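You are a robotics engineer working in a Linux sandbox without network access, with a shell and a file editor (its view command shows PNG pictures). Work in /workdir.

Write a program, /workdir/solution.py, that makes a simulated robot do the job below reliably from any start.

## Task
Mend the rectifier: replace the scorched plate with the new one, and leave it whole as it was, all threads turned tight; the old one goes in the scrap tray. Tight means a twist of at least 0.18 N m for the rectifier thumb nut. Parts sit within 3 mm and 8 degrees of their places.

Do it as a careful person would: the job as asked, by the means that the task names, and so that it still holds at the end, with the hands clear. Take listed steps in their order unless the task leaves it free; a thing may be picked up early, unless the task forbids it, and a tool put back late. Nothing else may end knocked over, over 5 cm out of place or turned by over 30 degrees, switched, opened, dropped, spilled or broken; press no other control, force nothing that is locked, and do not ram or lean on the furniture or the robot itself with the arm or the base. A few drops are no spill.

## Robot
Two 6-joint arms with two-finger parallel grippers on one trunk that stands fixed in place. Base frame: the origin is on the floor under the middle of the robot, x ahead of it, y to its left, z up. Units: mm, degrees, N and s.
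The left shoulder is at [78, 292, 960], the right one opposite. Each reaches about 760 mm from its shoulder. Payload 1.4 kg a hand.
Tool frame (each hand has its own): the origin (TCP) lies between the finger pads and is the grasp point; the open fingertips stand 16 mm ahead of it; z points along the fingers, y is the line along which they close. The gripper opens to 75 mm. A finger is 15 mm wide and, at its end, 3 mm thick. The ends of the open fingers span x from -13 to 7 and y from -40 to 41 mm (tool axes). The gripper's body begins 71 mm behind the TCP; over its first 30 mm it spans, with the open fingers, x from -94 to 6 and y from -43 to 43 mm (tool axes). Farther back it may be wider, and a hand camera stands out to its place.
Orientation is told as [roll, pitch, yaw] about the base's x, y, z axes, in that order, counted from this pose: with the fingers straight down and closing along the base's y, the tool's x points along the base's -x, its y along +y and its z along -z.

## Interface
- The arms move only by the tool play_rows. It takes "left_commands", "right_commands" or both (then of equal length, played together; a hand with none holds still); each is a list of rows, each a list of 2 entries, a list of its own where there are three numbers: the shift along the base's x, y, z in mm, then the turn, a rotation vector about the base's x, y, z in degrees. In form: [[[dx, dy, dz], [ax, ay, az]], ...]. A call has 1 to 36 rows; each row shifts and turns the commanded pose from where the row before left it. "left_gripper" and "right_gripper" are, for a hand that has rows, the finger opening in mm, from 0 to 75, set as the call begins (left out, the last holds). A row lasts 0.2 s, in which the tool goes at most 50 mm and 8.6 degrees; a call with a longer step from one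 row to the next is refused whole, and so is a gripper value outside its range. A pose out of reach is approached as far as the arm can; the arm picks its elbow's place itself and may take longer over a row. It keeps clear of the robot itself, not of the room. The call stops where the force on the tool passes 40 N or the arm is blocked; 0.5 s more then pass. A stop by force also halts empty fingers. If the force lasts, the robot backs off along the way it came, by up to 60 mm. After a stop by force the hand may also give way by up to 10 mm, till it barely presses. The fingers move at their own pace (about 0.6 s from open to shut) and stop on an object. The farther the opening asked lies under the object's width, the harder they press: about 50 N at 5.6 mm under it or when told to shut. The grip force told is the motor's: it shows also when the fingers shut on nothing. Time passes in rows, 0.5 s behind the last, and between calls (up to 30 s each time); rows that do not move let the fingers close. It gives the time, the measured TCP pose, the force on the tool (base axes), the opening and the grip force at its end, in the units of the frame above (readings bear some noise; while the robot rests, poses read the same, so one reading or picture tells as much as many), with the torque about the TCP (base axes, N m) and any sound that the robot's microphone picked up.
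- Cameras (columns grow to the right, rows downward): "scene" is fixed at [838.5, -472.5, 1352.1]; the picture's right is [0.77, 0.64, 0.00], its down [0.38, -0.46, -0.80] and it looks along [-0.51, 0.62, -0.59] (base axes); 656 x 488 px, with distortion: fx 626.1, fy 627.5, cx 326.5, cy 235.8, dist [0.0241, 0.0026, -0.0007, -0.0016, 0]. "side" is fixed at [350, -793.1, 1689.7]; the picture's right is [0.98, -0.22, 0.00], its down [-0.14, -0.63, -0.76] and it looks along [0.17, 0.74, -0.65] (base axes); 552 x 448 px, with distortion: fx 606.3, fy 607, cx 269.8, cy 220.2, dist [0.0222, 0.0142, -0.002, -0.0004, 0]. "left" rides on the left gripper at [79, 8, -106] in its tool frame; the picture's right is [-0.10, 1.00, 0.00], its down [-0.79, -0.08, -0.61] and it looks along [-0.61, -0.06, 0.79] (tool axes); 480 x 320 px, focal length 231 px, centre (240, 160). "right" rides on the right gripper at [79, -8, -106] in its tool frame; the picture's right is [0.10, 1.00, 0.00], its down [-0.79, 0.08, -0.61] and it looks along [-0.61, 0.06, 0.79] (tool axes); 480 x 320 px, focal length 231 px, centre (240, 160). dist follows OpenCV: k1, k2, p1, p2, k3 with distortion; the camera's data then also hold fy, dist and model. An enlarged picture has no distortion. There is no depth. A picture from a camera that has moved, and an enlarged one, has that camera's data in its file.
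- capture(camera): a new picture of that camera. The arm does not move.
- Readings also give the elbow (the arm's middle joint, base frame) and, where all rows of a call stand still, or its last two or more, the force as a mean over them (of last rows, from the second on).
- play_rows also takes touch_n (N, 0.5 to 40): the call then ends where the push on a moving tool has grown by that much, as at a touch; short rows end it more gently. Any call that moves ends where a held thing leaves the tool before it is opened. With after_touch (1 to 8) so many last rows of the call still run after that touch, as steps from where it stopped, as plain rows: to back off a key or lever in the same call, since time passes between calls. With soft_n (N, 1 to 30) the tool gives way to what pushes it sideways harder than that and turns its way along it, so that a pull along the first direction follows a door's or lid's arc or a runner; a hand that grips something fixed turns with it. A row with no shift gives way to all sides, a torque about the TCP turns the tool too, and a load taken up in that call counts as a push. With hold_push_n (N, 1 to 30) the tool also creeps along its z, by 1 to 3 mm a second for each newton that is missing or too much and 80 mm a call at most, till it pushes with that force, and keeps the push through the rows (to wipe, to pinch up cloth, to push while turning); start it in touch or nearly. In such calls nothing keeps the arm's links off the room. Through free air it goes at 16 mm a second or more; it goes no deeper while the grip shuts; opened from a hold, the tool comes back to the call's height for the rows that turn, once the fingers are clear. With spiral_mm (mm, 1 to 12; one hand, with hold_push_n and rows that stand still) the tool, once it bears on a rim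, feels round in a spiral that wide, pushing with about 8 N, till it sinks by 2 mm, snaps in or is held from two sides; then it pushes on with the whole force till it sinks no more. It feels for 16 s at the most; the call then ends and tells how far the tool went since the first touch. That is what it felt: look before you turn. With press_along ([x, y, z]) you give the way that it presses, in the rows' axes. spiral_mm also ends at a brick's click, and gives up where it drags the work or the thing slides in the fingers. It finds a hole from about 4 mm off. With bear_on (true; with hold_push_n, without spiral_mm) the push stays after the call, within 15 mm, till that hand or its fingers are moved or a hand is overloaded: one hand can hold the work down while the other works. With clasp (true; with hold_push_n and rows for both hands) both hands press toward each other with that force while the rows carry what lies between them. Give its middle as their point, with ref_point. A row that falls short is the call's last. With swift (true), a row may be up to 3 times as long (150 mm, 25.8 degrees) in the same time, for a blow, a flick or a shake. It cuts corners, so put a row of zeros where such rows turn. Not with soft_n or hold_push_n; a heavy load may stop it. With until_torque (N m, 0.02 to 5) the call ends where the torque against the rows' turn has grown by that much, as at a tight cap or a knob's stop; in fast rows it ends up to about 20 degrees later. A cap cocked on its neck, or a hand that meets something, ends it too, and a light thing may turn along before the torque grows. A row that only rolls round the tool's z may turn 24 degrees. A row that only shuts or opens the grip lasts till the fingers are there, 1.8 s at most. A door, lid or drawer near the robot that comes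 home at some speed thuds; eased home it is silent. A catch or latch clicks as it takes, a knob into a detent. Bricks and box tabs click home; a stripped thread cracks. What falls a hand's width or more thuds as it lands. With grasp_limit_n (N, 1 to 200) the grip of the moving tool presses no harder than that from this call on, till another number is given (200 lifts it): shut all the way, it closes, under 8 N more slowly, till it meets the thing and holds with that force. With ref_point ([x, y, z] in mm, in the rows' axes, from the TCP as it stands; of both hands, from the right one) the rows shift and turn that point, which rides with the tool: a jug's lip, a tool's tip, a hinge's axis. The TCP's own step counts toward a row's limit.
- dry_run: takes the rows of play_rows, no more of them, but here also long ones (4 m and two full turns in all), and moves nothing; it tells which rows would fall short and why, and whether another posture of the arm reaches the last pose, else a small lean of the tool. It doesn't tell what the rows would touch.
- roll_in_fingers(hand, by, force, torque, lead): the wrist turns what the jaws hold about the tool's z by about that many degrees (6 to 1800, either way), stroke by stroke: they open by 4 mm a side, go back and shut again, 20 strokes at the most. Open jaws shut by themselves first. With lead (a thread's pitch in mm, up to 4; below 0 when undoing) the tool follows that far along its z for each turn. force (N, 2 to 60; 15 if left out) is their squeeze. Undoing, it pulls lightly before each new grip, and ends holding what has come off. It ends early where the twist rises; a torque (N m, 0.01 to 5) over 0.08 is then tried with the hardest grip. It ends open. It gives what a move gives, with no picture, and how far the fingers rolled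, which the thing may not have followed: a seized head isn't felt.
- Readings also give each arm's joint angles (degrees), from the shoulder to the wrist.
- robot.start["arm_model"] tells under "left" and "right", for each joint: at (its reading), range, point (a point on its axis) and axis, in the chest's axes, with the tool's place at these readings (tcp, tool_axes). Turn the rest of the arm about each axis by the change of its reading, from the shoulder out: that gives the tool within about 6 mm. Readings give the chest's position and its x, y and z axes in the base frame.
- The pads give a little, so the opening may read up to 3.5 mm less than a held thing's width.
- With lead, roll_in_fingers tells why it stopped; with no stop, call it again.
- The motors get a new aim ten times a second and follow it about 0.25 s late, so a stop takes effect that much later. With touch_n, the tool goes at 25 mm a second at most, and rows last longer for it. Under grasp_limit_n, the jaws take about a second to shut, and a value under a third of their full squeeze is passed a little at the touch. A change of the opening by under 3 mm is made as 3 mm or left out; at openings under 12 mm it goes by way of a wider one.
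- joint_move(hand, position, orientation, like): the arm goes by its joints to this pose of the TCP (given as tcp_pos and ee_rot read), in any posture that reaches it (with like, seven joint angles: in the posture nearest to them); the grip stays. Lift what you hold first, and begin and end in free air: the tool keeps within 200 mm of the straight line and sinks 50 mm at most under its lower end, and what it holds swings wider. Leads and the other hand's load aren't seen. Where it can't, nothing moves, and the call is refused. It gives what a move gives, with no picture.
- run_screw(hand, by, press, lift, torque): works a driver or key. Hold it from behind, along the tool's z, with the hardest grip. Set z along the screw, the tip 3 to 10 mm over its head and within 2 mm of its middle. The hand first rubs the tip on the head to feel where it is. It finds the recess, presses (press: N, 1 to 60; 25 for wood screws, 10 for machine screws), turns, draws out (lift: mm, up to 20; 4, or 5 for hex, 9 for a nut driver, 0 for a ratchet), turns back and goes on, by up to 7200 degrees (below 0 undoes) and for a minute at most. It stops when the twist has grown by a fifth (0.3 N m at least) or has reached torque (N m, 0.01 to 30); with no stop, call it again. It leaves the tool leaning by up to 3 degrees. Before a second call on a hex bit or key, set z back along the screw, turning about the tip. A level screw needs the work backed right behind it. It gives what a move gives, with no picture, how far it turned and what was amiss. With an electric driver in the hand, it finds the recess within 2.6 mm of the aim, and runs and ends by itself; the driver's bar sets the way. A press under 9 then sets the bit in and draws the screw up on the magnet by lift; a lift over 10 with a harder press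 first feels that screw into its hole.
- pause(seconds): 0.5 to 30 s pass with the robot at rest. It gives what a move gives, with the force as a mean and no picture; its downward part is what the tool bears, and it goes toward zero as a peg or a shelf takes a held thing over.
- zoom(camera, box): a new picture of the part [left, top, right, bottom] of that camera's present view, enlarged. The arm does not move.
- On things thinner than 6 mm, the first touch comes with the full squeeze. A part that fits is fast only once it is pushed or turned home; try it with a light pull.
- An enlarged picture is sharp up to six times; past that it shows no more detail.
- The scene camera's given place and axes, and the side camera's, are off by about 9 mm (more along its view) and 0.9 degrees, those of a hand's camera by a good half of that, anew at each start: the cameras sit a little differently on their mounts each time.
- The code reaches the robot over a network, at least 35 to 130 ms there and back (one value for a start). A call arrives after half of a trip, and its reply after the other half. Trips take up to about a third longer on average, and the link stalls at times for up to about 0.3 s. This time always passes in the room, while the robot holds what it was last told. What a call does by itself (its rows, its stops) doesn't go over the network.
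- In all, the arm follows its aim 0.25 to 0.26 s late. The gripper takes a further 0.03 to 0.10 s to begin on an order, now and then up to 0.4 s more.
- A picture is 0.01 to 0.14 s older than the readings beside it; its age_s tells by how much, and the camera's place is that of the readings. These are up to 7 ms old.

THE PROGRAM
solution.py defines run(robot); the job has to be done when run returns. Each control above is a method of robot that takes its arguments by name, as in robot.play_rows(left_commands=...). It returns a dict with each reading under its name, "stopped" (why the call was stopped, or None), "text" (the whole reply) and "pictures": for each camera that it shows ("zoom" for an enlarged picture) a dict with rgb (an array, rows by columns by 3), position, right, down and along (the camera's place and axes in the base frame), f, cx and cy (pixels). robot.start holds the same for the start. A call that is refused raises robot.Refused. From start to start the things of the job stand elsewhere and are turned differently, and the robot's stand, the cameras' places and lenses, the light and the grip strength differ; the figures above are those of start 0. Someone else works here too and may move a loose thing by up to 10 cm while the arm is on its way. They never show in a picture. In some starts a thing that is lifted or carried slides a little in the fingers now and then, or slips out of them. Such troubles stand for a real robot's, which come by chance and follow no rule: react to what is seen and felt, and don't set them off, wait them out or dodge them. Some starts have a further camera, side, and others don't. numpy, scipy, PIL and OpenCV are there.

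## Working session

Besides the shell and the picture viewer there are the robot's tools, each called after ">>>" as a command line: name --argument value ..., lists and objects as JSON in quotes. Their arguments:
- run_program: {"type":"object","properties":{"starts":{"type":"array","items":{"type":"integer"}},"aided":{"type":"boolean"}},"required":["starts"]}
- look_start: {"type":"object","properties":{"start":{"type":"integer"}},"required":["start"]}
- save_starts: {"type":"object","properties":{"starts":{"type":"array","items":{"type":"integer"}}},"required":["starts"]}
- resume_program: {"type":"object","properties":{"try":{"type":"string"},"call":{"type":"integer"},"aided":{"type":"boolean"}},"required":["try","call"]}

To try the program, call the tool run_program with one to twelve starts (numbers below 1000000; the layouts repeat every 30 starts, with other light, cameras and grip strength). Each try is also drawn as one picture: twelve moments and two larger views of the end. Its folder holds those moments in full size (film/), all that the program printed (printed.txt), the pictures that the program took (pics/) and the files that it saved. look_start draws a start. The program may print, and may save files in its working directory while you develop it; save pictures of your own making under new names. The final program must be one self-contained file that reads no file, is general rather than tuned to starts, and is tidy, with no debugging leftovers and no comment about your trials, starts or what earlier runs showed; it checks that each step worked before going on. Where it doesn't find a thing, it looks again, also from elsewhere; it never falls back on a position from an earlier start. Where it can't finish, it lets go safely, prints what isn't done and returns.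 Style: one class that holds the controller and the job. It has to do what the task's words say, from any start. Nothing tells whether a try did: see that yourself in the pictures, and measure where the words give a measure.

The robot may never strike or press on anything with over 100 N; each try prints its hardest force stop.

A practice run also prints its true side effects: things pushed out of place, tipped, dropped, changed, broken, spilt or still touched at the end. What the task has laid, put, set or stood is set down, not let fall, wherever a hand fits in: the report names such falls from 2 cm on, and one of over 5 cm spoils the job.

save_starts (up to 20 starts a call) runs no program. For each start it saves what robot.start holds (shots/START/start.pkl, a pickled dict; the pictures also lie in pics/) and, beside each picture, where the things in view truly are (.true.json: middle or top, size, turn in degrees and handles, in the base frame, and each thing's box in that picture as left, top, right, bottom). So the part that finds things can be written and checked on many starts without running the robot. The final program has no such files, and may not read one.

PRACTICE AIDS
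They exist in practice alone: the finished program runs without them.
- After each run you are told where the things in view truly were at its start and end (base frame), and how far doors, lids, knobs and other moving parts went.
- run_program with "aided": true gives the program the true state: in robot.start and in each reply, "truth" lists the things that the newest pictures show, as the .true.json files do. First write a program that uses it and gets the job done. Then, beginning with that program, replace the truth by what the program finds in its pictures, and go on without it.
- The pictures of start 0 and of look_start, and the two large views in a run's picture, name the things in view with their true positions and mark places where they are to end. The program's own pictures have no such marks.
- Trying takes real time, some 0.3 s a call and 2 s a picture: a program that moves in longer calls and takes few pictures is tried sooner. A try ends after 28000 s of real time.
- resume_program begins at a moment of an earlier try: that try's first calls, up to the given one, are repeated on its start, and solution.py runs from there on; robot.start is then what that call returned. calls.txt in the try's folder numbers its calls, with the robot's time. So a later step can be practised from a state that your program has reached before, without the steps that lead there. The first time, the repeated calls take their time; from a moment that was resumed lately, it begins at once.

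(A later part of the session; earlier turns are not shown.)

```bash
cd /workdir; cat src/e_job.py
```

```text
    # ---- handling parts

    def holding(self):
        return self.load is not None and -3.7 < self.gap - self.load.width < 1

    def load_height(self):
        if not self.holding():
            raise RuntimeError('the part is not in the fingers')
        return self.above_bench(self.tip() @ self.held)

    def grasp(self, part, X, grip):
        self.fingers(part.shut)
        error = (inv(X @ grip) @ self.tip())[:3, 3]
        self.load, self.held = part, shift(-error[0], 0, -error[2]) @ inv(grip)
        if not self.holding() or abs(error[[0, 2]]).max() > 4.5:
            self.release()
            raise RuntimeError(f'the fingers missed the {part.name}')

    def release(self, gap=None):
        self.fingers(gap or self.load.opening)
        self.load = None

    def lift_off(self):
        """Draw the load straight up off the stud."""
        yaw = heading(self.tip() @ self.held)
        self.glide(self.stud(STUD_TIP + 11, yaw) @ inv(self.held), pace=6)
        self.load_height()

    def take_off(self, part):
        self.part = part
        if part is self.nut:
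            self.unscrew()
        else:
            view = self.over_stack(turn(part.approach) @ part.grip, HOVER - 5, left_gripper=part.opening)
            X = self.see_top_part(view)
            z = self.above_bench(X) if self.hangs(part, X) else part.foot - 0.5
            lie = turn(heading(X) + part.approach) @ part.middle @ roll(part.droop) @ inv(part.middle)
            self.glide(self.stud(z + 14, 0) @ lie @ part.grip, pace=15)
            self.sight_stack()
            X = self.stud(z, 0) @ lie
            self.reach(X @ part.grip, (1.6, 2.0, 1.3))
            self.grasp(part, X, part.grip)
        self.stack.pop()
        part.moved = True
        self.lift_off()

    def way_to_grip(self, part):
        """The part's pose, and a grip and an opening with which the hand gets at it; its usual grip if possible."""
        angles = sorted(range(-180, 180, min(part.period, 180) or 15), key=abs)
        ways = product((0, 12, -10, -18, -25, 25, 36), ((part.opening, 6), (part.width + 11, 2)), angles)
        for tilt, (gap, margin), angle in sorted(ways, key=lambda way: bool(way[0] or way[2] and part.period)):
            spin = part.middle @ turn(angle) @ inv(part.middle)
            X, grip = (part.place, spin @ part.grip) if part.period else (part.place @ spin, part.grip)
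            F = X @ grip @ pitch(tilt)
            if sum(alike(F, failed) for failed in self.tried) > 2 or self.lack(F, margin, -1, [gap], part) > 0:
                continue
            if self.reachable(F) and self.reachable(shift(z=22) @ F):
                self.tried.append(F)
                return X, grip @ pitch(tilt), gap
        self.tried, part.place = [], None
        raise RuntimeError(f'the hand cannot get at the {part.name}')

    def pick_up(self, part):
        """Take a part from the bench; one that can only be had in an awkward grip is first moved to a free spot."""
        for _ in range(8):
            self.part = part
            if part.place is None:
                self.find(part)
            X, grip, gap = self.way_to_grip(part)
            self.travel(shift(z=22) @ X @ grip, left_gripper=gap)
            if not self.see_near(part):
                part.place = None
                continue
            X = part.place if part.period else level(part.place[:3, 3], heading(X))
            if not self.near(shift(z=22) @ X @ grip, (6, 6, 8)):
                continue
            self.reach(shift(z=5) @ X @ grip, (1.6, 2.0, 2.0))
            self.glide(X @ grip, pace=3)
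            self.grasp(part, X, grip)
            part.moved, part.place, self.tried = True, None, []
            if np.allclose(grip, part.grip):
                return
            self.park(part)
        raise RuntimeError(f'the {part.name} does not stay in one place')

    def parking_pose(self, choices):
        """The hand's pose for laying the load on the first free spot, turned like the stack as far as it can be."""
        part, lie = self.load, heading(self.held)
        for (margin, elbow), (spot, room) in choices:
            if room < part.opening / 2 + margin / 3:
                continue
            yaw = self.bearing(spot) + np.clip(wrap(self.yaw - lie - self.bearing(spot)), -95, 95) + lie
            poses = (self.on_bench(spot, yaw - aside) @ inv(self.held @ part.middle) for aside in (0, 12, 24, 36))
            F = next((F for F in poses if self.clear_of_robot(shift(-20) @ F)), None)
            if F is not None and self.lack(F, margin, -1, [part.opening]) <= 0 and self.reachable(F, elbow):
                return shift(z=max(1.0, 2 - self.above_bench(F))) @ F
        raise RuntimeError('there is no room on the bench')

    def plan_parking(self):
        """Give the upper half of the stack a spot each: the handiest ones, or else filling the bench from a corner."""
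        orders = [self.spots] + [sorted(self.spots, key=lambda spot: apart(spot[0], self.stud() @ shift(x, y)))
                                 for y, x in product((-40, -200), (-300, 300))]
        for margins, spots in product(MARGINS, orders):
            try:
                while len(self.stack) > len(self.whole) // 2:
                    part = self.stack.pop()
                    self.load, self.held = part, inv(part.grip)
                    part.place = self.parking_pose(product([margins], spots)) @ self.held
                    part.berth = [(part.place @ part.middle, np.inf)]
                return
            except RuntimeError:
                continue
            finally:
                self.stack, self.load = list(self.whole), None
                for part in self.stack:
                    part.place = None

    def park(self, part):
        F = self.parking_pose([*product(MARGINS[-1:], part.berth), *product(MARGINS, self.spots)])
        self.travel(F)
        if self.load_height() > 7:
            self.spots, part.berth = [spot for spot in self.spots if apart(spot[0], F) > 60], []
            raise RuntimeError('something lies in the way')
        X = self.tip() @ self.held
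        part.place = part.last = self.on_bench(X, heading(X))
        self.release()
        self.glide(shift(z=22) @ self.tip(), pace=12)
        if not self.see_near(part, 12):
            part.place = None
            raise RuntimeError(f'the {part.name} does not lie where it was put')
        self.part = None

    def lower(self, z, yaw, offset=(0, 0), pace=3.0):
        """Lower the load along the stud; tells whether it got there."""
        self.glide(self.stud(z, yaw) @ shift(*offset) @ inv(self.held), pace)
        return self.load_height() < z + 4

    def put_on(self, part):
        for offset in ((0, 0), (0, 0), (1.5, 0), (-1.5, 0), (0, 1.5), (0, -1.5), (3, 0), (-3, 0)):
            self.over_stack(turn(part.approach) @ inv(self.held), STUD_TIP + 13)
            self.see_load()
            yaw = self.yaw + part.approach
            self.settle(self.stud(STUD_TIP + 5, yaw) @ shift(*offset) @ inv(self.held), (1.1, 1.1, 3.5))
            if self.lower(STUD_TIP - 8, yaw, offset):
                break
            self.lift_off()
        else:
            raise RuntimeError(f'the {part.name} does not go onto the stud')
        seat = part.foot + THREAD * (part is self.nut)
        for z in np.linspace(STUD_TIP - 8, seat, 2 + int((STUD_TIP - 8 - seat) / 14))[1:]:
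            if not any(self.lower(z, yaw, offset, 4) for offset in ((0, 0), (2, 0), (0, 2), (-2, 0), (0, -2), (0, 0))):
                raise RuntimeError(f'the {part.name} sticks on the stud')
        self.stack.append(part)
        self.release()
        self.glide(shift(z=16) @ self.tip(), pace=12)
        self.check_seat(part, self.see_top_part(self.sight_stack()))

    def hangs(self, part, X):
        """Whether a part that is seen at X is caught on the stud above its seat."""
        return self.above_bench(X) > part.foot + THREAD * (part is self.nut) + 4 + part.droop / 3

    def check_seat(self, part, X):
        self.part = None
        if self.hangs(part, X) or abs(heading(X @ turn(-self.yaw))) > 4 + part.droop:
            self.askew = part
            raise RuntimeError(f'the {part.name} does not sit right')

    def pose_in_tray(self):
        """Where the fingertips can let the plate go: as low, level and central as reach and the rectifier allow."""
        tray, corners = self.tray.place, list(product((-25, 25), (-25, 25), [4]))
        slopes = ((0, 2), (8, 6), (14, 10), (20, 13), (26, 15), (30, 26), (36, 36))
        for (tilt, height), angle in product(slopes, (0, 10, -10, 20, -20, 30, -30, 45, -45, 60)):
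            places = [level(apply(tray, (x, y, TRAY_FLOOR + height)), self.bearing(tray) + angle) @ pitch(-tilt)
                      for x, y in product(range(-18, 19, 6), repeat=2)]
            poses = [X @ inv(self.held) for X in places if abs(apply(inv(tray) @ X, corners)[:, :2]).max() < 46]
            poses = [F for F in poses if self.lack(F, 6, 0, [58]) <= 0]
            for cost in (lambda F: apart(F @ self.held, tray), self.distance):
                if poses and self.reachable(shift(z=10) @ min(poses, key=cost), 36):
                    return min(poses, key=cost)
        raise RuntimeError('the scrap tray is out of reach')

    def scrap(self, plate):
        for _ in range(5):
            before = self.tray.place
            vantage = shift(z=55) @ self.pose_in_tray() @ shift(-25)
            vantage = shift(z=max(0, self.lack(vantage))) @ vantage
            self.travel(vantage)
            if not self.see_near(self.tray, 40):
                self.find(self.tray)
            elif apart(self.tray.place, before) < 20:
                break
        else:
            raise RuntimeError('the scrap tray does not stay in one place')
        self.see_load()
        self.travel(self.pose_in_tray())
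        self.load_height()
        X = self.tip() @ self.held
        plate.place = plate.last = self.on_bench(X, heading(X)) @ shift(z=TRAY_FLOOR)
        self.release(58)
        self.travel(vantage)
        if not (self.see_near(plate, 30) and self.in_tray(plate)):
            plate.place = None
            raise RuntimeError('the scorched plate does not show in the tray')
        self.part = None

    def in_tray(self, plate):
        return plate.place is not None and abs(inv(self.tray.place) @ plate.place)[:2, 3].max() < 35

    def bring(self, part, deliver):
        """Take a part from wherever it is and deliver it."""
        if self.on_stud(part):
            self.take_off(part)
        else:
            self.pick_up(part)
        deliver(part)
        self.troubles = 0

    def let_go(self):
        """Empty the hand: a part that is off the stud is first laid on the bench."""
        if self.holding() and not self.on_stud(self.load):
            if apart(self.tip(), self.stud()) < 25:
                self.lift_off()
            self.park(self.load)
        elif self.load:
            self.load.last = self.tip()
            self.release()

    def recover(self):
        """After a trouble, empty the hand and find out where the part in work has got to."""
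        self.let_go()
        part = self.part
        if part is None or part.place is not None:
            return
        self.stack = [other for other in self.stack if other is not part]
        self.travel(self.stud(HOVER) @ turn(part.approach) @ part.grip, left_gripper=part.opening)
        X = self.see_on_stud(self.picture(self.stud(part.foot + 20), 50), part)
        if X is None:
            self.over_stack(part.grip, HOVER)
            X = self.see_on_stud(self.picture(self.stud(part.foot + 20), 50), part)
        if X is None:
            self.find(part)
        else:
            self.stack.append(part)
            self.check_seat(part, X)

    # ---- the thumb nut

    def nut_arc(self):
        """The least and the greatest yaw at which the hand can grip the nut, with the elbow well bent if possible."""
        yaws = self.bearing(self.stud()) + np.arange(-65, 66, 5)
        for elbow, least in ((44, 90), (37, 70), (30, 40), (25, 20)):
            arc = [yaw for yaw in yaws if self.reachable(self.stud(130, yaw) @ self.nut.grip, elbow)]
            if arc and arc[-1] - arc[0] > least:
                return arc[0], arc[-1]
        raise RuntimeError('the thumb nut is out of reach')

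    def nut_height(self):
        return self.above_bench(self.see_top_part(self.sight_stack()))

    def swing(self, z, end):
        """Open the fingers and swing them round the nut to this yaw."""
        start, self.load = heading(self.tip()), None
        yaws = start + wrap(end - start) * eased(2 + int(abs(wrap(end - start)) / 18))
        self.follow([self.stud(z, yaw) @ self.nut.grip for yaw in yaws], wait=3, left_gripper=44, swift=True)

    def stroke(self, start, end, z, press, **options):
        """Shut on the nut and turn it, bearing down by press mm so that the block keeps its place."""
        self.reach(self.stud(z, start) @ self.nut.grip, NUT_ROOM)
        yaws = start + (end - start) * eased(2 + int(abs(end - start) / 15))
        frames = [self.stud(z - press, yaw) @ self.nut.grip for yaw in (start, *yaws)]
        self.load, self.held = self.nut, inv(self.nut.grip)
        frames.append(self.stud(z, end) @ self.nut.grip)
        self.follow(frames, wait=3, left_gripper=self.nut.shut, swift=True, **options)
        self.load_height()

    def comes_off(self, z, yaw):
        """Pull lightly at the nut, and farther if it gives; tells whether it follows."""
        before = self.load_height()
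        for pull, rise in ((9, 1.7), (14, 4)):
            self.glide(self.stud(max(z, before) + pull, yaw) @ self.nut.grip, pace=4)
            if self.load_height() < before + rise:
                self.glide(self.stud(z, yaw) @ self.nut.grip, pace=6)
                return False
        return True

    def unscrew(self):
        """Undo the nut and keep hold of it. One that lies at the thread's mouth would jam, so it is turned in first."""
        self.tight, mouth = False, self.nut.foot + THREAD
        z = self.above_bench(self.see_top_part(self.over_stack(self.nut.grip, HOVER - 8, left_gripper=44)))
        low, high = self.nut_arc()
        self.swing(HOVER - 12, high if z > mouth - 1.5 else low)
        if z > mouth - 1.5:
            self.stroke(high, low, z, 2.5, until_torque=0.45)
            self.swing(z, low)
        for k in range(90):
            if k % 3 == 0:
                z = self.nut_height()
            self.stroke(low, high, z, PRESS if k == 0 and z < self.nut.foot + 3 else 0)
            z = min(z + (high - low) / 360, mouth + 1)
            if z > mouth - 2 and self.comes_off(z, high):
                return
            self.swing(z, low)
        raise RuntimeError('the thumb nut does not come off')

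    def twist_on_nut(self):
        lever = (self.tip() @ inv(TIP) - self.stud())[:3, 3] / 1000
        return self.reply['left_wrist_torque'][2] + np.cross(lever, self.reply['left_contact_force'])[2]

    def tighten(self, z, yaw, end, twists):
        """Turn on step by step, gently and bearing down once the nut resists; tells whether it is well past tight."""
        self.reach(self.stud(z, yaw) @ self.nut.grip, NUT_ROOM)
        self.fingers(self.nut.shut)
        self.load, self.held, tight = self.nut, inv(self.nut.grip), False
        while yaw > end + 3 and not tight:
            step, press = (6, PRESS) if twists[-1] > 0.095 or max(twists[-3:]) > 0.125 else (16, 5)
            frames = [self.stud(z - press, angle) @ self.nut.grip for angle in (yaw, max(yaw - step, end))]
            self.follow(frames[:1] + leg(*frames))
            yaw -= step
            twists.append(self.twist_on_nut())
            tight = twists[-1] > TWIST or np.sum(np.maximum(np.array(twists[-12:]) - 0.15, 0)) > 0.6
        self.load_height()
        self.glide(self.stud(z, heading(self.tip())) @ self.nut.grip, pace=6)
        return tight

    def screw_on(self):
        self.part, twists = self.nut, [0.0]
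        self.over_stack(turn(self.nut.approach) @ self.nut.grip, HOVER - 12, left_gripper=44)
        low, high = self.nut_arc()
        self.swing(HOVER - 16, high)
        for k in range(60):
            if k % 2 == 0:
                z = self.nut_height()
            if z > self.nut.foot + 2.8:
                self.stroke(high, low, z, 2.5, until_torque=0.45)
            elif self.tighten(z, high, low, twists):
                self.release(44)
                self.part, self.tight = None, True
                return
            z = max(z - (high - low) / 360, self.nut.foot)
            self.swing(z, high)
        self.askew = self.nut
        raise RuntimeError('the thumb nut does not get tight')

    # ---- the job

    def look_round(self, views):
        for angle, back, z in views:
            yaw = self.bearing(self.stud()) + angle
            if self.reachable(self.stud(z, yaw) @ shift(-back)):
                self.over_stack(shift(-back), z, yaw, left_gripper=60)

    def calibrate(self):
        """Find the rectifier, and learn where the camera and the fingertips truly are."""
        self.find_stack()
        self.look_round(((40, 25, 175), (-45, 25, 175), (-20, 20, 170)))
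        self.map_bench()
        tried = []
        for spot, room in self.spots:
            F = spot @ shift(-25, 0, 25)
            if room > 50 and all(apart(spot, X) > 25 for X in tried) and self.lack(F) < 0 and self.reachable(F, 40):
                self.travel(F)
                if self.calibrate_fingers():
                    break
                tried.append(spot)
        else:
            raise RuntimeError('the fingertips do not show in the picture')
        self.look_round(((-20, 10, 155), (45, 5, 150), (-45, 5, 150)))
        self.calibrated = True

    def survey_bench(self):
        self.find(self.tray)
        self.find(self.new)
        self.map_bench()
        self.plan_parking()

    def take_apart(self):
        while self.old is None:
            part = self.part or self.stack[-1]
            if part.shape == 'plate' and not part.tint:
                self.old, self.new.foot, self.whole[len(self.stack) - 1] = part, part.foot, self.new
                part.name = 'scorched plate'
            elif part is self.stack[0]:
                raise RuntimeError('no plate looks scorched')
            else:
                self.bring(part, self.park)

    def scrap_old_plate(self):
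        if not self.in_tray(self.old):
            self.bring(self.old, self.scrap)

    def put_together(self):
        while self.on_stud(self.askew):
            self.bring(self.stack[-1], self.park)
        if self.askew:
            self.askew = None
            self.inspect(5)
        for part in self.whole[len(self.stack):]:
            if part is self.nut:
                self.inspect(5)
            self.bring(part, self.put_on)
        if not self.tight:
            self.screw_on()
        if self.above_bench(self.see_top_part(self.inspect(7.5))) > self.nut.foot + 3:
            self.askew = self.nut
            raise RuntimeError('the thumb nut is not down')

    def inspect(self, limit):
        """Check that plates and lug face the way of the plates that stayed on; returns a picture of the top."""
        top = self.over_stack(self.lug.grip, HOVER)
        view = self.picture(self.stud(80), 58)
        for part in [part for part in self.stack[:-1] if part.period]:
            solids = covering(self.stack, part)
            quality, X, _ = locate(view, part, self.stud(part.foot), 1, (1, 1.5, 0.02), solids=solids)
            error = wrap(heading(X) - self.yaw, part.period) if quality > 0.55 else 0
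            if not part.moved:
                self.yaw += error
            elif abs(error) > limit:
                self.askew = part
                raise RuntimeError(f'the {part.name} has turned on the stud')
        return top

    def withdraw(self):
        self.travel(self.stud(HOVER + 30, self.bearing(self.stud())) @ shift(-130), left_gripper=60)

    def mend(self):
        """Work through the steps; after a trouble, recover and take up the same step again."""
        troubles = (RuntimeError, ValueError, cv2.error, self.robot.Refused)
        steps = [self.clear_right_arm, self.calibrate, self.survey_bench, self.take_apart, self.scrap_old_plate,
                 self.put_together, self.withdraw]
        for _ in range(14):
            try:
                self.recover()
                while steps:
                    steps[0]()
                    steps.pop(0)
                print('The rectifier is mended.')
                return
            except troubles as trouble:
                print(f'Trouble: {trouble}')
                self.troubles += 1
                if self.troubles > 5:
                    break
        for step in (self.let_go, self.withdraw):
            with suppress(*troubles):
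                step()
        print('Not done:', ', '.join(step.__name__.replace('_', ' ') for step in steps))


def run(robot):
    Mender(robot).mend()
```

```bash
cd /workdir; head -c 3000 runs/035_start172/calls.txt; echo; ls shots | tr '\n' ' '; echo; cat dev/h.py | head -150
```

```text
1 4.2 s play_rows
2 4.3 s capture
3 8.6 s play_rows
4 8.7 s zoom
5 10.2 s zoom
6 14.7 s play_rows
7 14.8 s zoom
8 20.2 s play_rows
9 20.3 s zoom
10 21.6 s zoom
11 25.0 s play_rows
12 25.1 s zoom
13 29.8 s play_rows
14 29.9 s zoom
15 32.0 s play_rows
16 32.1 s zoom
17 34.3 s play_rows
18 34.4 s zoom
19 38.0 s play_rows
20 39.1 s play_rows
21 39.1 s zoom
22 40.2 s play_rows
23 40.3 s zoom
24 44.7 s play_rows
25 44.8 s zoom
26 46.2 s zoom
27 49.8 s play_rows
28 49.9 s zoom
29 50.7 s zoom
30 51.5 s zoom
31 56.3 s play_rows
32 57.2 s joint_move
33 57.2 s zoom
34 57.6 s zoom
35 62.5 s play_rows
36 65.5 s play_rows
37 65.7 s zoom
38 69.4 s play_rows
39 70.3 s joint_move
40 70.4 s zoom
41 70.8 s zoom
42 74.6 s play_rows
43 74.7 s zoom
44 76.0 s zoom
45 80.2 s play_rows
46 80.3 s zoom
47 84.2 s play_rows
48 84.3 s zoom
49 86.8 s play_rows
50 86.9 s zoom
51 89.1 s play_rows
52 89.2 s zoom
53 93.2 s play_rows
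54 94.0 s joint_move
55 94.1 s zoom
56 95.3 s zoom
57 96.9 s capture
58 101.0 s play_rows
59 103.7 s play_rows
60 104.6 s joint_move
61 104.7 s zoom
62 107.8 s play_rows
63 107.9 s zoom
64 108.6 s zoom
65 111.9 s play_rows
66 114.9 s play_rows
67 115.8 s joint_move
68 115.9 s zoom
69 119.2 s play_rows
70 119.3 s zoom
71 120.5 s zoom
72 121.9 s capture
73 125.8 s play_rows
74 128.5 s play_rows
75 129.4 s joint_move
76 129.5 s zoom
77 132.6 s play_rows
78 132.7 s zoom
79 134.0 s zoom
80 137.3 s play_rows
81 140.4 s play_rows
82 141.3 s joint_move
83 141.4 s zoom
84 144.5 s play_rows
85 144.6 s zoom
86 145.3 s zoom
87 148.9 s play_rows

0 1 10 11 12 13 14 15 16 17 18 19 2 20 21 22 23 24 25 26 27 28 29 3 4 5 6 7 8 9 


# ===== dev harness =====
import pickle, functools, os, traceback, time
np.set_printoptions(precision=1, suppress=True, linewidth=220)
class Spy:
    def __init__(s,robot): s.r=robot; s.start=robot.start; s.n=0; s.truth=robot.start.get('truth'); s.Refused=robot.Refused; s.clock=0; s.depth=0
    def __getattr__(s,name):
        def call(**k):
            s.n+=1
            if s.clock>CAP: raise KeyError('cap')
            r=getattr(s.r,name)(**k)
            if r.get('truth'): s.truth=r['truth']
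            if 'clock' in r: s.clock=r['clock']
            snd=[l for l in r['text'].split('\n') if 'sound' in l or 'hear' in l]
            if snd or r.get('stopped'): P('!!',name,r.get('stopped'),snd)
            return r
        return call
SPY=None
def P(*a): print(f'{SPY.n:4d} {SPY.clock:6.1f} '+'  '*SPY.depth+' '.join(str(x) for x in a),flush=True)
def fmt(m,a):
    if isinstance(a,SimpleNamespace): return getattr(a,'name','view')
    if isinstance(a,list) and len(a)>4: return '[..]'
    if isinstance(a,np.ndarray) and a.shape==(4,4) and abs(a[:3,3]).max()<60: return f'G{a[:3,3]}y{heading(a):.0f}p{np.degrees(np.arcsin(a[0,2])):.0f}'
    if isinstance(a,np.ndarray) and a.shape==(4,4):
        X=inv(m.stud())@a; return f'S{X[:3,3]}y{heading(X):.0f}'
    if isinstance(a,(float,np.floating)): return f'{a:.1f}'
    if callable(a): return a.__name__
    if isinstance(a,(tuple,list)): return '('+','.join(fmt(m,b) for b in a[:4])+')'
    return str(a)
def state(m):
    r=m.reply
    return f"tip {fmt(m,m.tip())} gap {m.gap} F {r['left_contact_force']} T {r['left_wrist_torque'][2]}"
def trace(name,enter=True,post=False):
    f=getattr(Mender,name)
    @functools.wraps(f)
    def g(m,*a,**k):
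        if name in STEPS: m.step=name
        if name in ('bring','screw_on','take_apart','inspect'): checkpoint(m)
        args=' '.join(fmt(m,x) for x in a)
        if enter: P(name,args); SPY.depth+=1
        try: out=f(m,*a,**k)
        except Exception as e:
            if enter: SPY.depth-=1
            P('XX',name,args,repr(e),state(m))
            if not isinstance(e,RuntimeError): traceback.print_exc(file=__import__('sys').stdout)
            raise
        if enter: SPY.depth-=1
        if post or out is not None: P('<',name,'' if enter else args,'->',fmt(m,out),state(m) if post else '')
        return out
    setattr(Mender,name,g)
def checkpoint(m):
    d={k:v for k,v in m.__dict__.items() if k not in('robot','reply') and not callable(v)}; d['start']={k:v for k,v in SPY.start.items() if k!='pictures'}; d['start']['pictures']={k:{a:b for a,b in v.items() if a!='rgb'} for k,v in SPY.start['pictures'].items()}
    pickle.dump(d,open(f'ck{SPY.n}.pkl','wb'))
STEPS=['clear_right_arm','calibrate','survey_bench','take_apart','scrap_old_plate','put_together','withdraw']
for n_ in STEPS+['bring','find_stack','find','map_bench','take_off','pick_up','park','put_on','scrap','recover','unscrew','tighten','calibrate_fingers','let_go','screw_on','inspect','look_closely']:
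    if hasattr(Mender,n_): trace(n_)
for n_ in ['grasp','lift_off','lower','stroke','comes_off','settle','release','restate_aim']: trace(n_,False,True)
for n_ in ['see_on_stud','nut_arc','way_to_grip','pose_in_tray']: trace(n_,False)
_sl=Mender.see_load
def see_load(m,*a,**k):
    try: return _sl(m,*a,**k)
    finally: t=twist(m.held@m.load.grip); P('load',t[:3],np.degrees(t[3:]),LAST[0])
Mender.see_load=see_load
_ss=Mender.sight_stack
def sight_stack(m,*a,**k):
    x=m.x[STUD].copy(); v=_ss(m,*a,**k); P('stack',m.x[STUD],'d',m.x[STUD]-x,'fix',m.fix[:3,3],f'yaw {m.yaw:.1f}',m.top_plate().tint,LAST[0]); return v
Mender.sight_stack=sight_stack
_sb=Mender.see_on_bench
def see_on_bench(m,t,*a,**k):
    ok=_sb(m,t,*a,**k); P('bench',t.name,a[1],ok,fmt(m,a[0]),'->',fmt(m,LAST[1]),LAST[0]); return ok
Mender.see_on_bench=see_on_bench
LAST=['',None]
_loc=locate
def locate(view,thing,X,*a,**k):
    q,Y,H=_loc(view,thing,X,*a,**k); LAST[:]=[f'q={q:.2f}',Y]
    if __import__('sys')._getframe(1).f_code.co_name=='inspect': P('insp',thing.name,thing.foot,f'{wrap(heading(Y)-heading(X),thing.period):.1f}',LAST[0])
    return q,Y,H
_tw=Mender.twist_on_nut
def twist_on_nut(m):
    t=_tw(m); P(f'twist {t:.2f} aim {heading(inv(m.stud())@m.tool(m.aim,m.x)@TIP):.1f} is {heading(inv(m.stud())@m.tip()):.1f}',state(m)); return t
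Mender.twist_on_nut=twist_on_nut
_pl=Mender.play
def play(m,cs,**k):
    try: return _pl(m,cs,**k)
    finally:
        with open('plays.txt','a') as f: print(SPY.n,len(cs),m.q.round(1),np.array2string(m.q-m.aim,precision=2),apply(frame(inv(m.stud())[:3,:3]),(m.tool(m.q,m.x)@TIP-m.tool(m.aim,m.x)@TIP)[:3,3]),m.gap,m.reply['left_contact_force'],file=f)
Mender.play=play
_pic=Mender.picture
def picture(m,X,half):
    v=_pic(m,X,half); os.makedirs('v',exist_ok=True)
    pickle.dump(dict(jpg=cv2.imencode('.png',v.rgb.astype(np.uint8))[1],f=v.f,centre=v.centre,pose=v.pose,X=X,half=half,tip=m.tip(),stud=m.stud(),held=m.held,load=m.load and m.load.name,gap=m.gap,q=m.q,truth=SPY.truth,stack=[p.name for p in m.stack]),open(f'v/{SPY.n:04d}.pkl','wb'))
    return v
Mender.picture=picture
def run(robot):
    global SPY
    SPY=Spy(robot)
    try:
        if RESUME:
            d=pickle.load(open('/workdir/runs/'+RESUME[0]+f'/ck{RESUME[1]}.pkl','rb')); SPY.n=RESUME[1]; SPY.start=d.pop('start')
            m=Mender(SPY); m.__dict__.update(d); m.take(robot.start)
            for n in STEPS[:STEPS.index(m.step)]: setattr(m,n,lambda:None)
        else: m=Mender(SPY)
        if 'hook' in globals(): hook(m)
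        m.mend()
    except Exception: traceback.print_exc(file=__import__('sys').stdout)
    P('END'); print('='*1300 if PAD else '')
RESUME=None; PAD=False
CAP=1450
```

View /workdir/runs/035_start172/film.png

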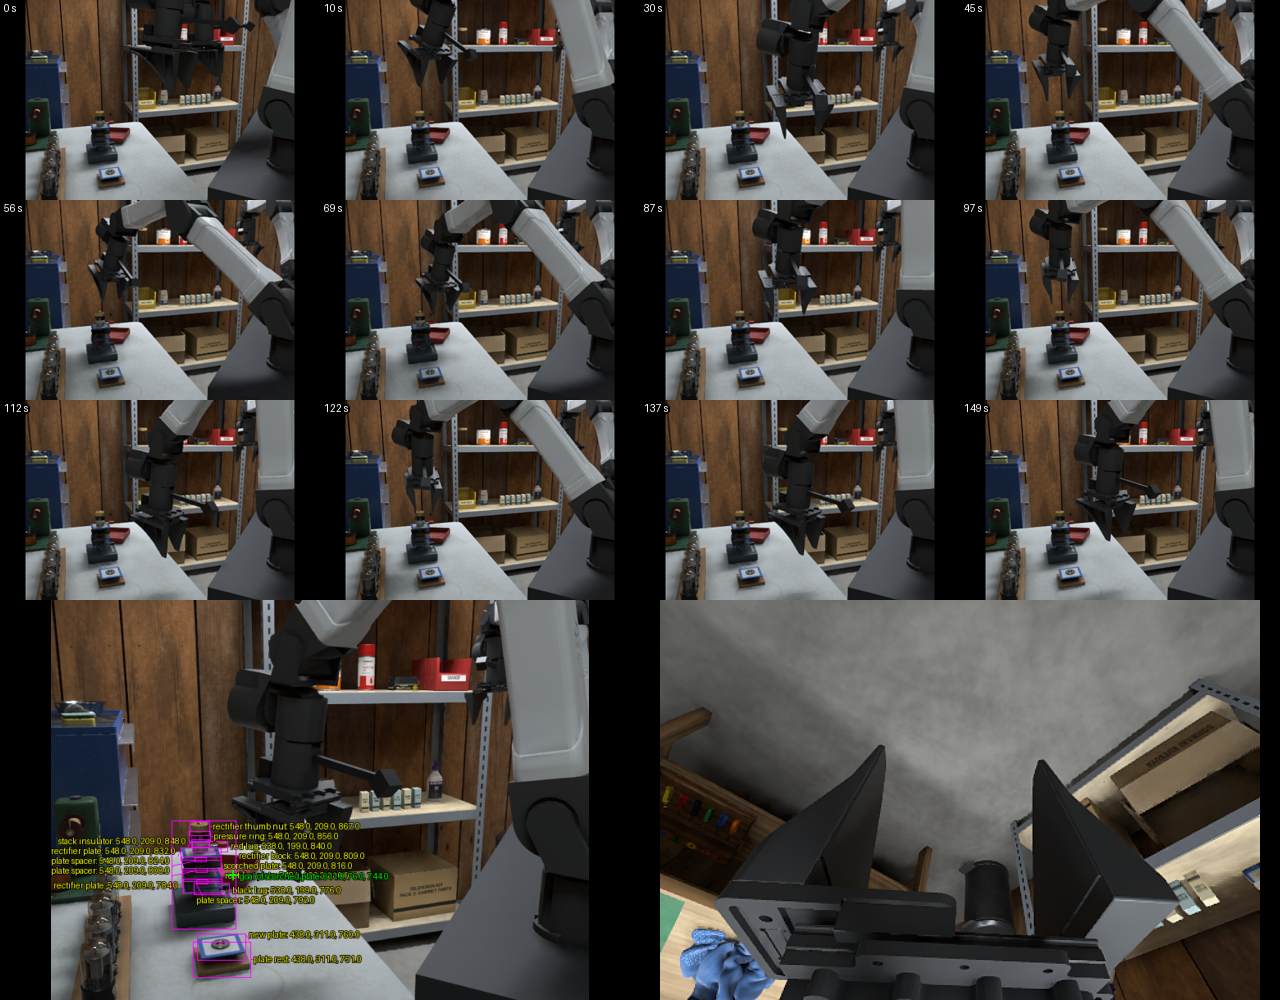

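```bash
cd /workdir; cat dev/lib.py | head -40; cat dev/vm.py; cat src/b_vision.py
```

```text
import glob,json,pickle,time
import os
os.environ['OMP_NUM_THREADS']=os.environ['OPENBLAS_NUM_THREADS']='1'
SRC=''.join(open(f).read() for f in sorted(glob.glob('/workdir/src/[a-z]_*.py')))
for a,b in eval(os.environ.get('SUB','[]')):
    assert a in SRC,a
    SRC=SRC.replace(a,b)
open('/workdir/tmp/all.py','w').write(SRC); exec(compile(SRC,'/workdir/tmp/all.py','exec')); cv2.setNumThreads(1)
np.set_printoptions(precision=1,suppress=True,linewidth=200)
def truth(i): return {t['name']:t for f in glob.glob(f'/workdir/shots/{i}/pics/*.true.json') for t in json.load(open(f))['things']}
def start(i): return pickle.load(open(f'/workdir/shots/{i}/start.pkl','rb'))
def draw(view,thing,X,solids=(),im=None,k=1):
    if im is None: im=cv2.resize(view.rgb.astype(np.uint8)[...,::-1],None,fx=k,fy=k,interpolation=cv2.INTER_CUBIC).copy()
    C=inv(view.pose)@X
    for u in project(view,apply(C,visible(thing,C,solids)[:,:3])): cv2.circle(im,tuple(int(round(c)) for c in (u+.5)*k-.5),0 if k==1 else 1,(0,255,0),-1)
    return im
import sys,pickle,glob; sys.path.insert(0,'/workdir/dev')
from lib import *
def load(run,n):
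    d=pickle.load(open(f'/workdir/runs/{run}/v/{n:04d}.pkl','rb')); d['view']=SimpleNamespace(rgb=cv2.imdecode(d['jpg'],1).astype(np.float32),f=d['f'],centre=d['centre'],pose=d['pose']); return SimpleNamespace(**d)
def montage(ims,out,cols=3,w=520):
    ims=[cv2.resize(np.uint8(i),(w,w*i.shape[0]//i.shape[1]),interpolation=cv2.INTER_AREA) for i in ims]; h=max(i.shape[0] for i in ims)
    M=np.zeros((h*((len(ims)+cols-1)//cols),w*cols,3),np.uint8)
    for k,i in enumerate(ims): M[k//cols*h:k//cols*h+i.shape[0],k%cols*w:k%cols*w+w]=i
    cv2.imwrite(out,M[...,::-1])
if __name__=='__main__':
    ims=[]
    for a in sys.argv[1:]:
        run,ns=a.split(':')
        for n in ns.split(','):
            d=load(run,int(n)); im=np.uint8(d.view.rgb).copy(); cv2.putText(im,f'{run[-7:]} {n}',(5,25),0,0.9,(255,0,0),2); ims.append(im); print(run,n,im.shape,d.q.round(1))
    montage(ims,'/workdir/tmp/m.png',3 if len(ims)>4 else 2,520 if len(ims)>4 else 720)
def circle(radius, z, eye=None):
    """Edge points as rows of place, outward normal and weight; with an eye, only those facing it."""
    angles = np.linspace(0, 2 * np.pi, int(5 * radius) + 12, endpoint=False)
    n = np.c_[np.cos(angles), np.sin(angles), 0 * angles]
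    rows = np.c_[radius * n + [0, 0, z], n, np.ones(len(n))]
    return rows if eye is None else rows[n @ eye > radius + 0.15 * np.hypot(*eye[:2])]


def line(middle, normal, half, weight=1.0):
    along = np.cross([0, 0, 1], normal)
    steps = np.linspace(-half, half, 45)[::3 if half < 9 else 1]
    return np.array([np.r_[middle + u * along, normal, weight] for u in steps])


def outline(thing, eye):
    """The edges that a thing shows to an eye, both in the thing's own frame."""
    if thing.shape == 'tray':
        return np.vstack([line(n * 53 + [0, 0, 4], n, 42) if eye @ n > 58 else line(n * 55 + [0, 0, 22], n, 44)
                          for n in SIDES])
    if thing.shape == 'plate':
        edges = [line(n * 25 + [0, 0, 3], n, 22, 0.1) if eye @ n > 25 else line(n * 25 + [0, 0, 5], n, 22)
                 for n in SIDES]
        edges += [line(n * 20 + [0, 0, 5], -n, 17) for n in SIDES] if thing.tint else [circle(10.6, 8), circle(5.2, 8)]
        return np.vstack(edges)
    edges = [circle(thing.radius - thing.bevel, thing.height), circle(thing.hole, thing.height),
             circle(thing.radius, max(0.4, thing.height - 9.7), eye)]
    if thing.shape == 'lug':
        for n in SIDES[::2]:
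            edges += [line(n * 4.7 + [0, -31, 7.7], n, 5), line(n * 3.4 + [0, -17.5, 5.4], n, 5)]
    return np.vstack(edges)


def visible(thing, X, solids):
    eye = inv(X)[:3, 3]
    edges = outline(thing, eye)
    return edges[~hidden(edges[:, :3], eye, solids)]


def contrast(rgb, tint):
    image = rgb @ np.float32(tint) if tint else 100 * np.log(rgb + 12)
    return np.atleast_3d(cv2.GaussianBlur(image, (0, 0), 0.8))


def top_view(view, X, z, half, step):
    """The level plane at height z of the frame X, as if seen from straight above."""
    grid = step * np.arange(-int(half / step), int(half / step) + 1)
    x, y = np.meshgrid(grid, grid)
    uv = project(view, apply(inv(view.pose) @ X, np.stack([x, y, 0 * x + z], -1)))
    return sample(view.rgb, uv), in_picture(view, uv), np.stack([x, y], -1)


def search(view, thing, X, half, turns=(np.eye(4),), solids=(), avoid=()):
    """The best match of the thing's edges within half mm of the pose X: its score and its pose."""
    eye = apply(inv(X), view.pose[:3, 3])
    step = max(thing.span / 45, np.linalg.norm(eye) / view.f)
    rim = int(1.5 * thing.span / step) + 3
    rgb, seen, grid = top_view(view, X, thing.height, half + (rim + 1.5) * step, step)
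    image = contrast(rgb, thing.tint)
    slope = np.gradient(image, axis=1) + 1j * np.gradient(image, axis=0)
    power = 1 if thing.tint else 2
    field = (slope ** power).sum(2) / ((abs(slope) ** power).sum(2) + (3.0 if thing.tint else 1.5) ** power) * seen
    field = np.float32(np.dstack([field.real, field.imag]))
    grid = grid[rim:-rim, rim:-rim]
    free = np.ones(grid.shape[:2], bool)
    for point, radius in avoid:
        free &= np.linalg.norm(grid - apply(inv(X), point)[:2], axis=-1) > radius
    best = (-1.0, X)
    outlines = [visible(thing, inv(view.pose) @ X @ spin, solids) for spin in turns]
    for spin, edges in zip(turns, outlines):
        points, normals = apply(spin, edges[:, :3]), apply(spin, edges[:, 3:6]) @ [1, 1j, 0]
        flat = eye + (points - eye) * ((thing.height - eye[2]) / (points[:, 2:] - eye[2]))
        column, row = np.clip(np.round(flat[:, :2] / step).astype(int) + rim, 0, 2 * rim).T
        pattern = np.zeros((2 * rim + 1,) * 2, complex)
        np.add.at(pattern, (row, column), (-normals) ** power / max(map(len, outlines)))
        scores = free * cv2.matchTemplate(field, np.float32(np.dstack([pattern.real, pattern.imag])), cv2.TM_CCORR)
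        if scores.max() > best[0]:
            best = (scores.max(), X @ shift(*grid.reshape(-1, 2)[scores.argmax()]) @ spin)
    return best


def fit(view, thing, X, spread, solids=()):
    """Refine the pose X on the edges nearby: the share of edges met, the pose and its information matrix."""
    image = contrast(view.rgb, thing.tint)
    bias, noise = (0.3, 0.8) if thing.tint else (0.0, 1.5)
    X = X0 = inv(view.pose) @ X
    H = belief = np.diag(1 / np.array(spread, float) ** 2)
    for reach in (8, 6, 4, 3, 2.5, 2.5):
        edges = visible(thing, X, solids)
        points, normals, weight = edges[:, :3], edges[:, 3:6], edges[:, 6]
        uv = project(view, apply(X, points))
        tangent = project(view, apply(X, points + 0.1 * np.cross([0, 0, 1], normals))) - uv
        n = np.c_[-tangent[:, 1], tangent[:, 0]] / (np.linalg.norm(tangent, axis=1)[:, None] + 1e-9)
        steps = np.arange(-reach - 1.5, reach + 1.6, 0.5)
        profile = np.atleast_3d(sample(image, uv[:, None] + steps[:, None] * n[:, None]))
        slope = profile[:, :-4] - profile[:, 4:]
        slope = slope[..., 0] if thing.tint else np.linalg.norm(slope, axis=2)
        k, i = slope[:, 1:-1].argmax(1) + 1, np.arange(len(points))
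        a, b, c = slope[i, k - 1], slope[i, k], slope[i, k + 1]
        good = (b > (11 if thing.tint else 4.5)) & (b >= a) & (b >= c) & in_picture(view, uv, 4)
        found = uv + (steps[k + 2] + 0.25 * (a - c) / np.minimum(a - 2 * b + c, -1e-6) + bias)[:, None] * n
        for _ in range(4):
            C = apply(X, points)
            r = np.sum((found - project(view, C)) * n, axis=1)
            g = np.c_[n, -np.sum(n * C[:, :2], axis=1) / C[:, 2]] * (view.f / C[:, 2:]) @ X[:3, :3]
            J = np.hstack([g, np.cross(points, g)])
            w = weight * good / (1 + (4 * r / reach / noise) ** 2) ** 2 / noise ** 2
            H = J.T @ (w[:, None] * J) + belief
            X = X @ nudge(np.linalg.solve(H, J.T @ (w * r) - belief @ twist(inv(X0) @ X)))
    met = good & (abs(r) < max(1.2, 0.35 * view.f / X[2, 3]))
    return weight[met].sum() / weight.sum(), view.pose @ X, H


def locate(view, thing, X, half, spread, lifts=(0,), turns=None, solids=(), avoid=()):
    """Search round X, also along the line of sight, and refine the best match: its quality, pose and information."""
    turns = turns or spins(thing.period)
    ray = view.pose[:3, 3] - X[:3, 3]
    matches = [search(view, thing, shift(*ray * lift / ray[2]) @ X, half, turns, solids, avoid) for lift in lifts]
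    position, height, tilt, yaw = (*spread, 0.1)[:4]
    spread = (position, position, height, tilt, tilt, yaw if thing.period else 1e-3)
    share, X, H = fit(view, thing, max(matches, key=lambda match: match[0])[1], spread, solids)
    return (share + search(view, thing, X, 0, solids=solids)[0]) / 2, X, H


def bare_bench(view, X):
    """Points on a grid round X, and whether they show smooth bench top."""
    rgb, seen, grid = top_view(view, X, 0, 280, 2.0)
    image = contrast(rgb, None)
    smooth = cv2.erode(np.uint8((np.hypot(*np.gradient(image, axis=(0, 1))).max(2) < 4) & seen), np.ones((5, 5)))
    count, labels = cv2.connectedComponents(smooth)
    areas = np.bincount(labels[(smooth > 0) & (np.linalg.norm(grid, axis=-1) < 170)], minlength=count)
    colours = np.array([np.median(image[labels == k], axis=0) for k in range(count)])
    alike = (abs(colours - colours[areas.argmax()]).max(1) < 20) & (areas > 200)
    return grid, alike[labels]


def finger_apex(view, guess, px):
    grey = cv2.GaussianBlur(view.rgb.mean(2), (0, 0), 0.7)
    u, v = np.meshgrid(np.arange(-14, 14, 0.07), np.arange(-14, 10, 0.07))
    uv = guess + px * np.stack([u, v], -1)
    patch = sample(grey, uv)
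    dark = patch < (np.percentile(patch, 1) + np.median(patch[:len(patch) // 3])) / 2
    _, labels, stats, _ = cv2.connectedComponentsWithStats(dark.astype(np.uint8))
    if len(stats) < 2:
        return guess
    finger = uv[labels == 1 + stats[1:, cv2.CC_STAT_AREA].argmax()]
    top = finger[:, 1].min()
    return np.array([finger[finger[:, 1] < top + 1.5 * px, 0].mean(), top])


def make_thing(name, shape, radius, foot=0.0, height=8.0, hole=5.2, grip=2.0, tint=None, bevel=0.4):
    """A thing's sizes and state; foot is the height of its seat above the bench, grip that of the fingertips on it."""
    width, span = (49, 30) if shape == 'lug' else (2 * radius, radius)
    middle = shift(y=radius - width / 2)
    return SimpleNamespace(name=name, shape=shape, radius=radius, foot=foot, height=height, hole=hole, tint=tint,
                           bevel=bevel, width=width, span=span, middle=middle, half=np.array([radius, width / 2]),
                           opening=min(width + 22, 75), shut=width - 7, grip=middle @ shift(-4, 0, grip),
                           period={'ring': 0, 'lug': 360}.get(shape, 90), approach=30 * (shape == 'ring'),
                           droop=7 * (shape == 'lug'), place=None, last=None, berth=[], moved=False)


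def make_stack():
    plates = [make_thing('plate', 'plate', 25, foot, grip=1.8, tint=BLUE) for foot in (40, 56, 72, 88)]
    spacers = [make_thing('spacer', 'ring', 8, foot, hole=5.8, grip=2.8) for foot in (48, 64, 80)]
    return sorted(plates + spacers, key=lambda part: part.foot) + [
        make_thing('red lug', 'lug', 11, 96), make_thing('insulator', 'ring', 12, 104, bevel=0.1),
        make_thing('pressure ring', 'ring', 14, 112), make_thing('thumb nut', 'ring', 12.7, 120, 14, 3.65, 5.0)]


def covering(stack, thing):
    """What may hide the edges of a part on the stud: the stud, the parts above it and a plate's own hub."""
    solids = [((0, 0), 4.3, 8, STUD_TIP - thing.foot)] + [((0, 0), 11.5, 4, 7.5)] * (thing.shape == 'plate')
    for part in stack:
        low = part.foot - thing.foot
        if low > 0:
            solids.append(((0, 0), 11.5 if part.shape == 'plate' else part.radius + 0.5, low, low + part.height))
        if low > 0 and part.shape == 'plate':
            solids.append(((0, 0), (26, 26), low + 2.5, low + 5.5))
        if low > 0 and part.shape == 'lug':
            solids += [((0, -20), (4, 12), low + 2, low + 6), ((0, -32), (6, 7), low, low + 8)]
    return solids


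def colour_share(view, X, points, tint, least):
    """The share of these points of the frame X that show the tint."""
    rgb = sample(view.rgb, project(view, apply(inv(view.pose) @ X, [points])))[0]
    return np.mean(rgb @ tint > least * (rgb.mean(1) + 10))


def red_sleeve(view, X):
    return colour_share(view, X, [[0, y, 6] for y in (-27, -31, -35)], RED, 0.35)
```

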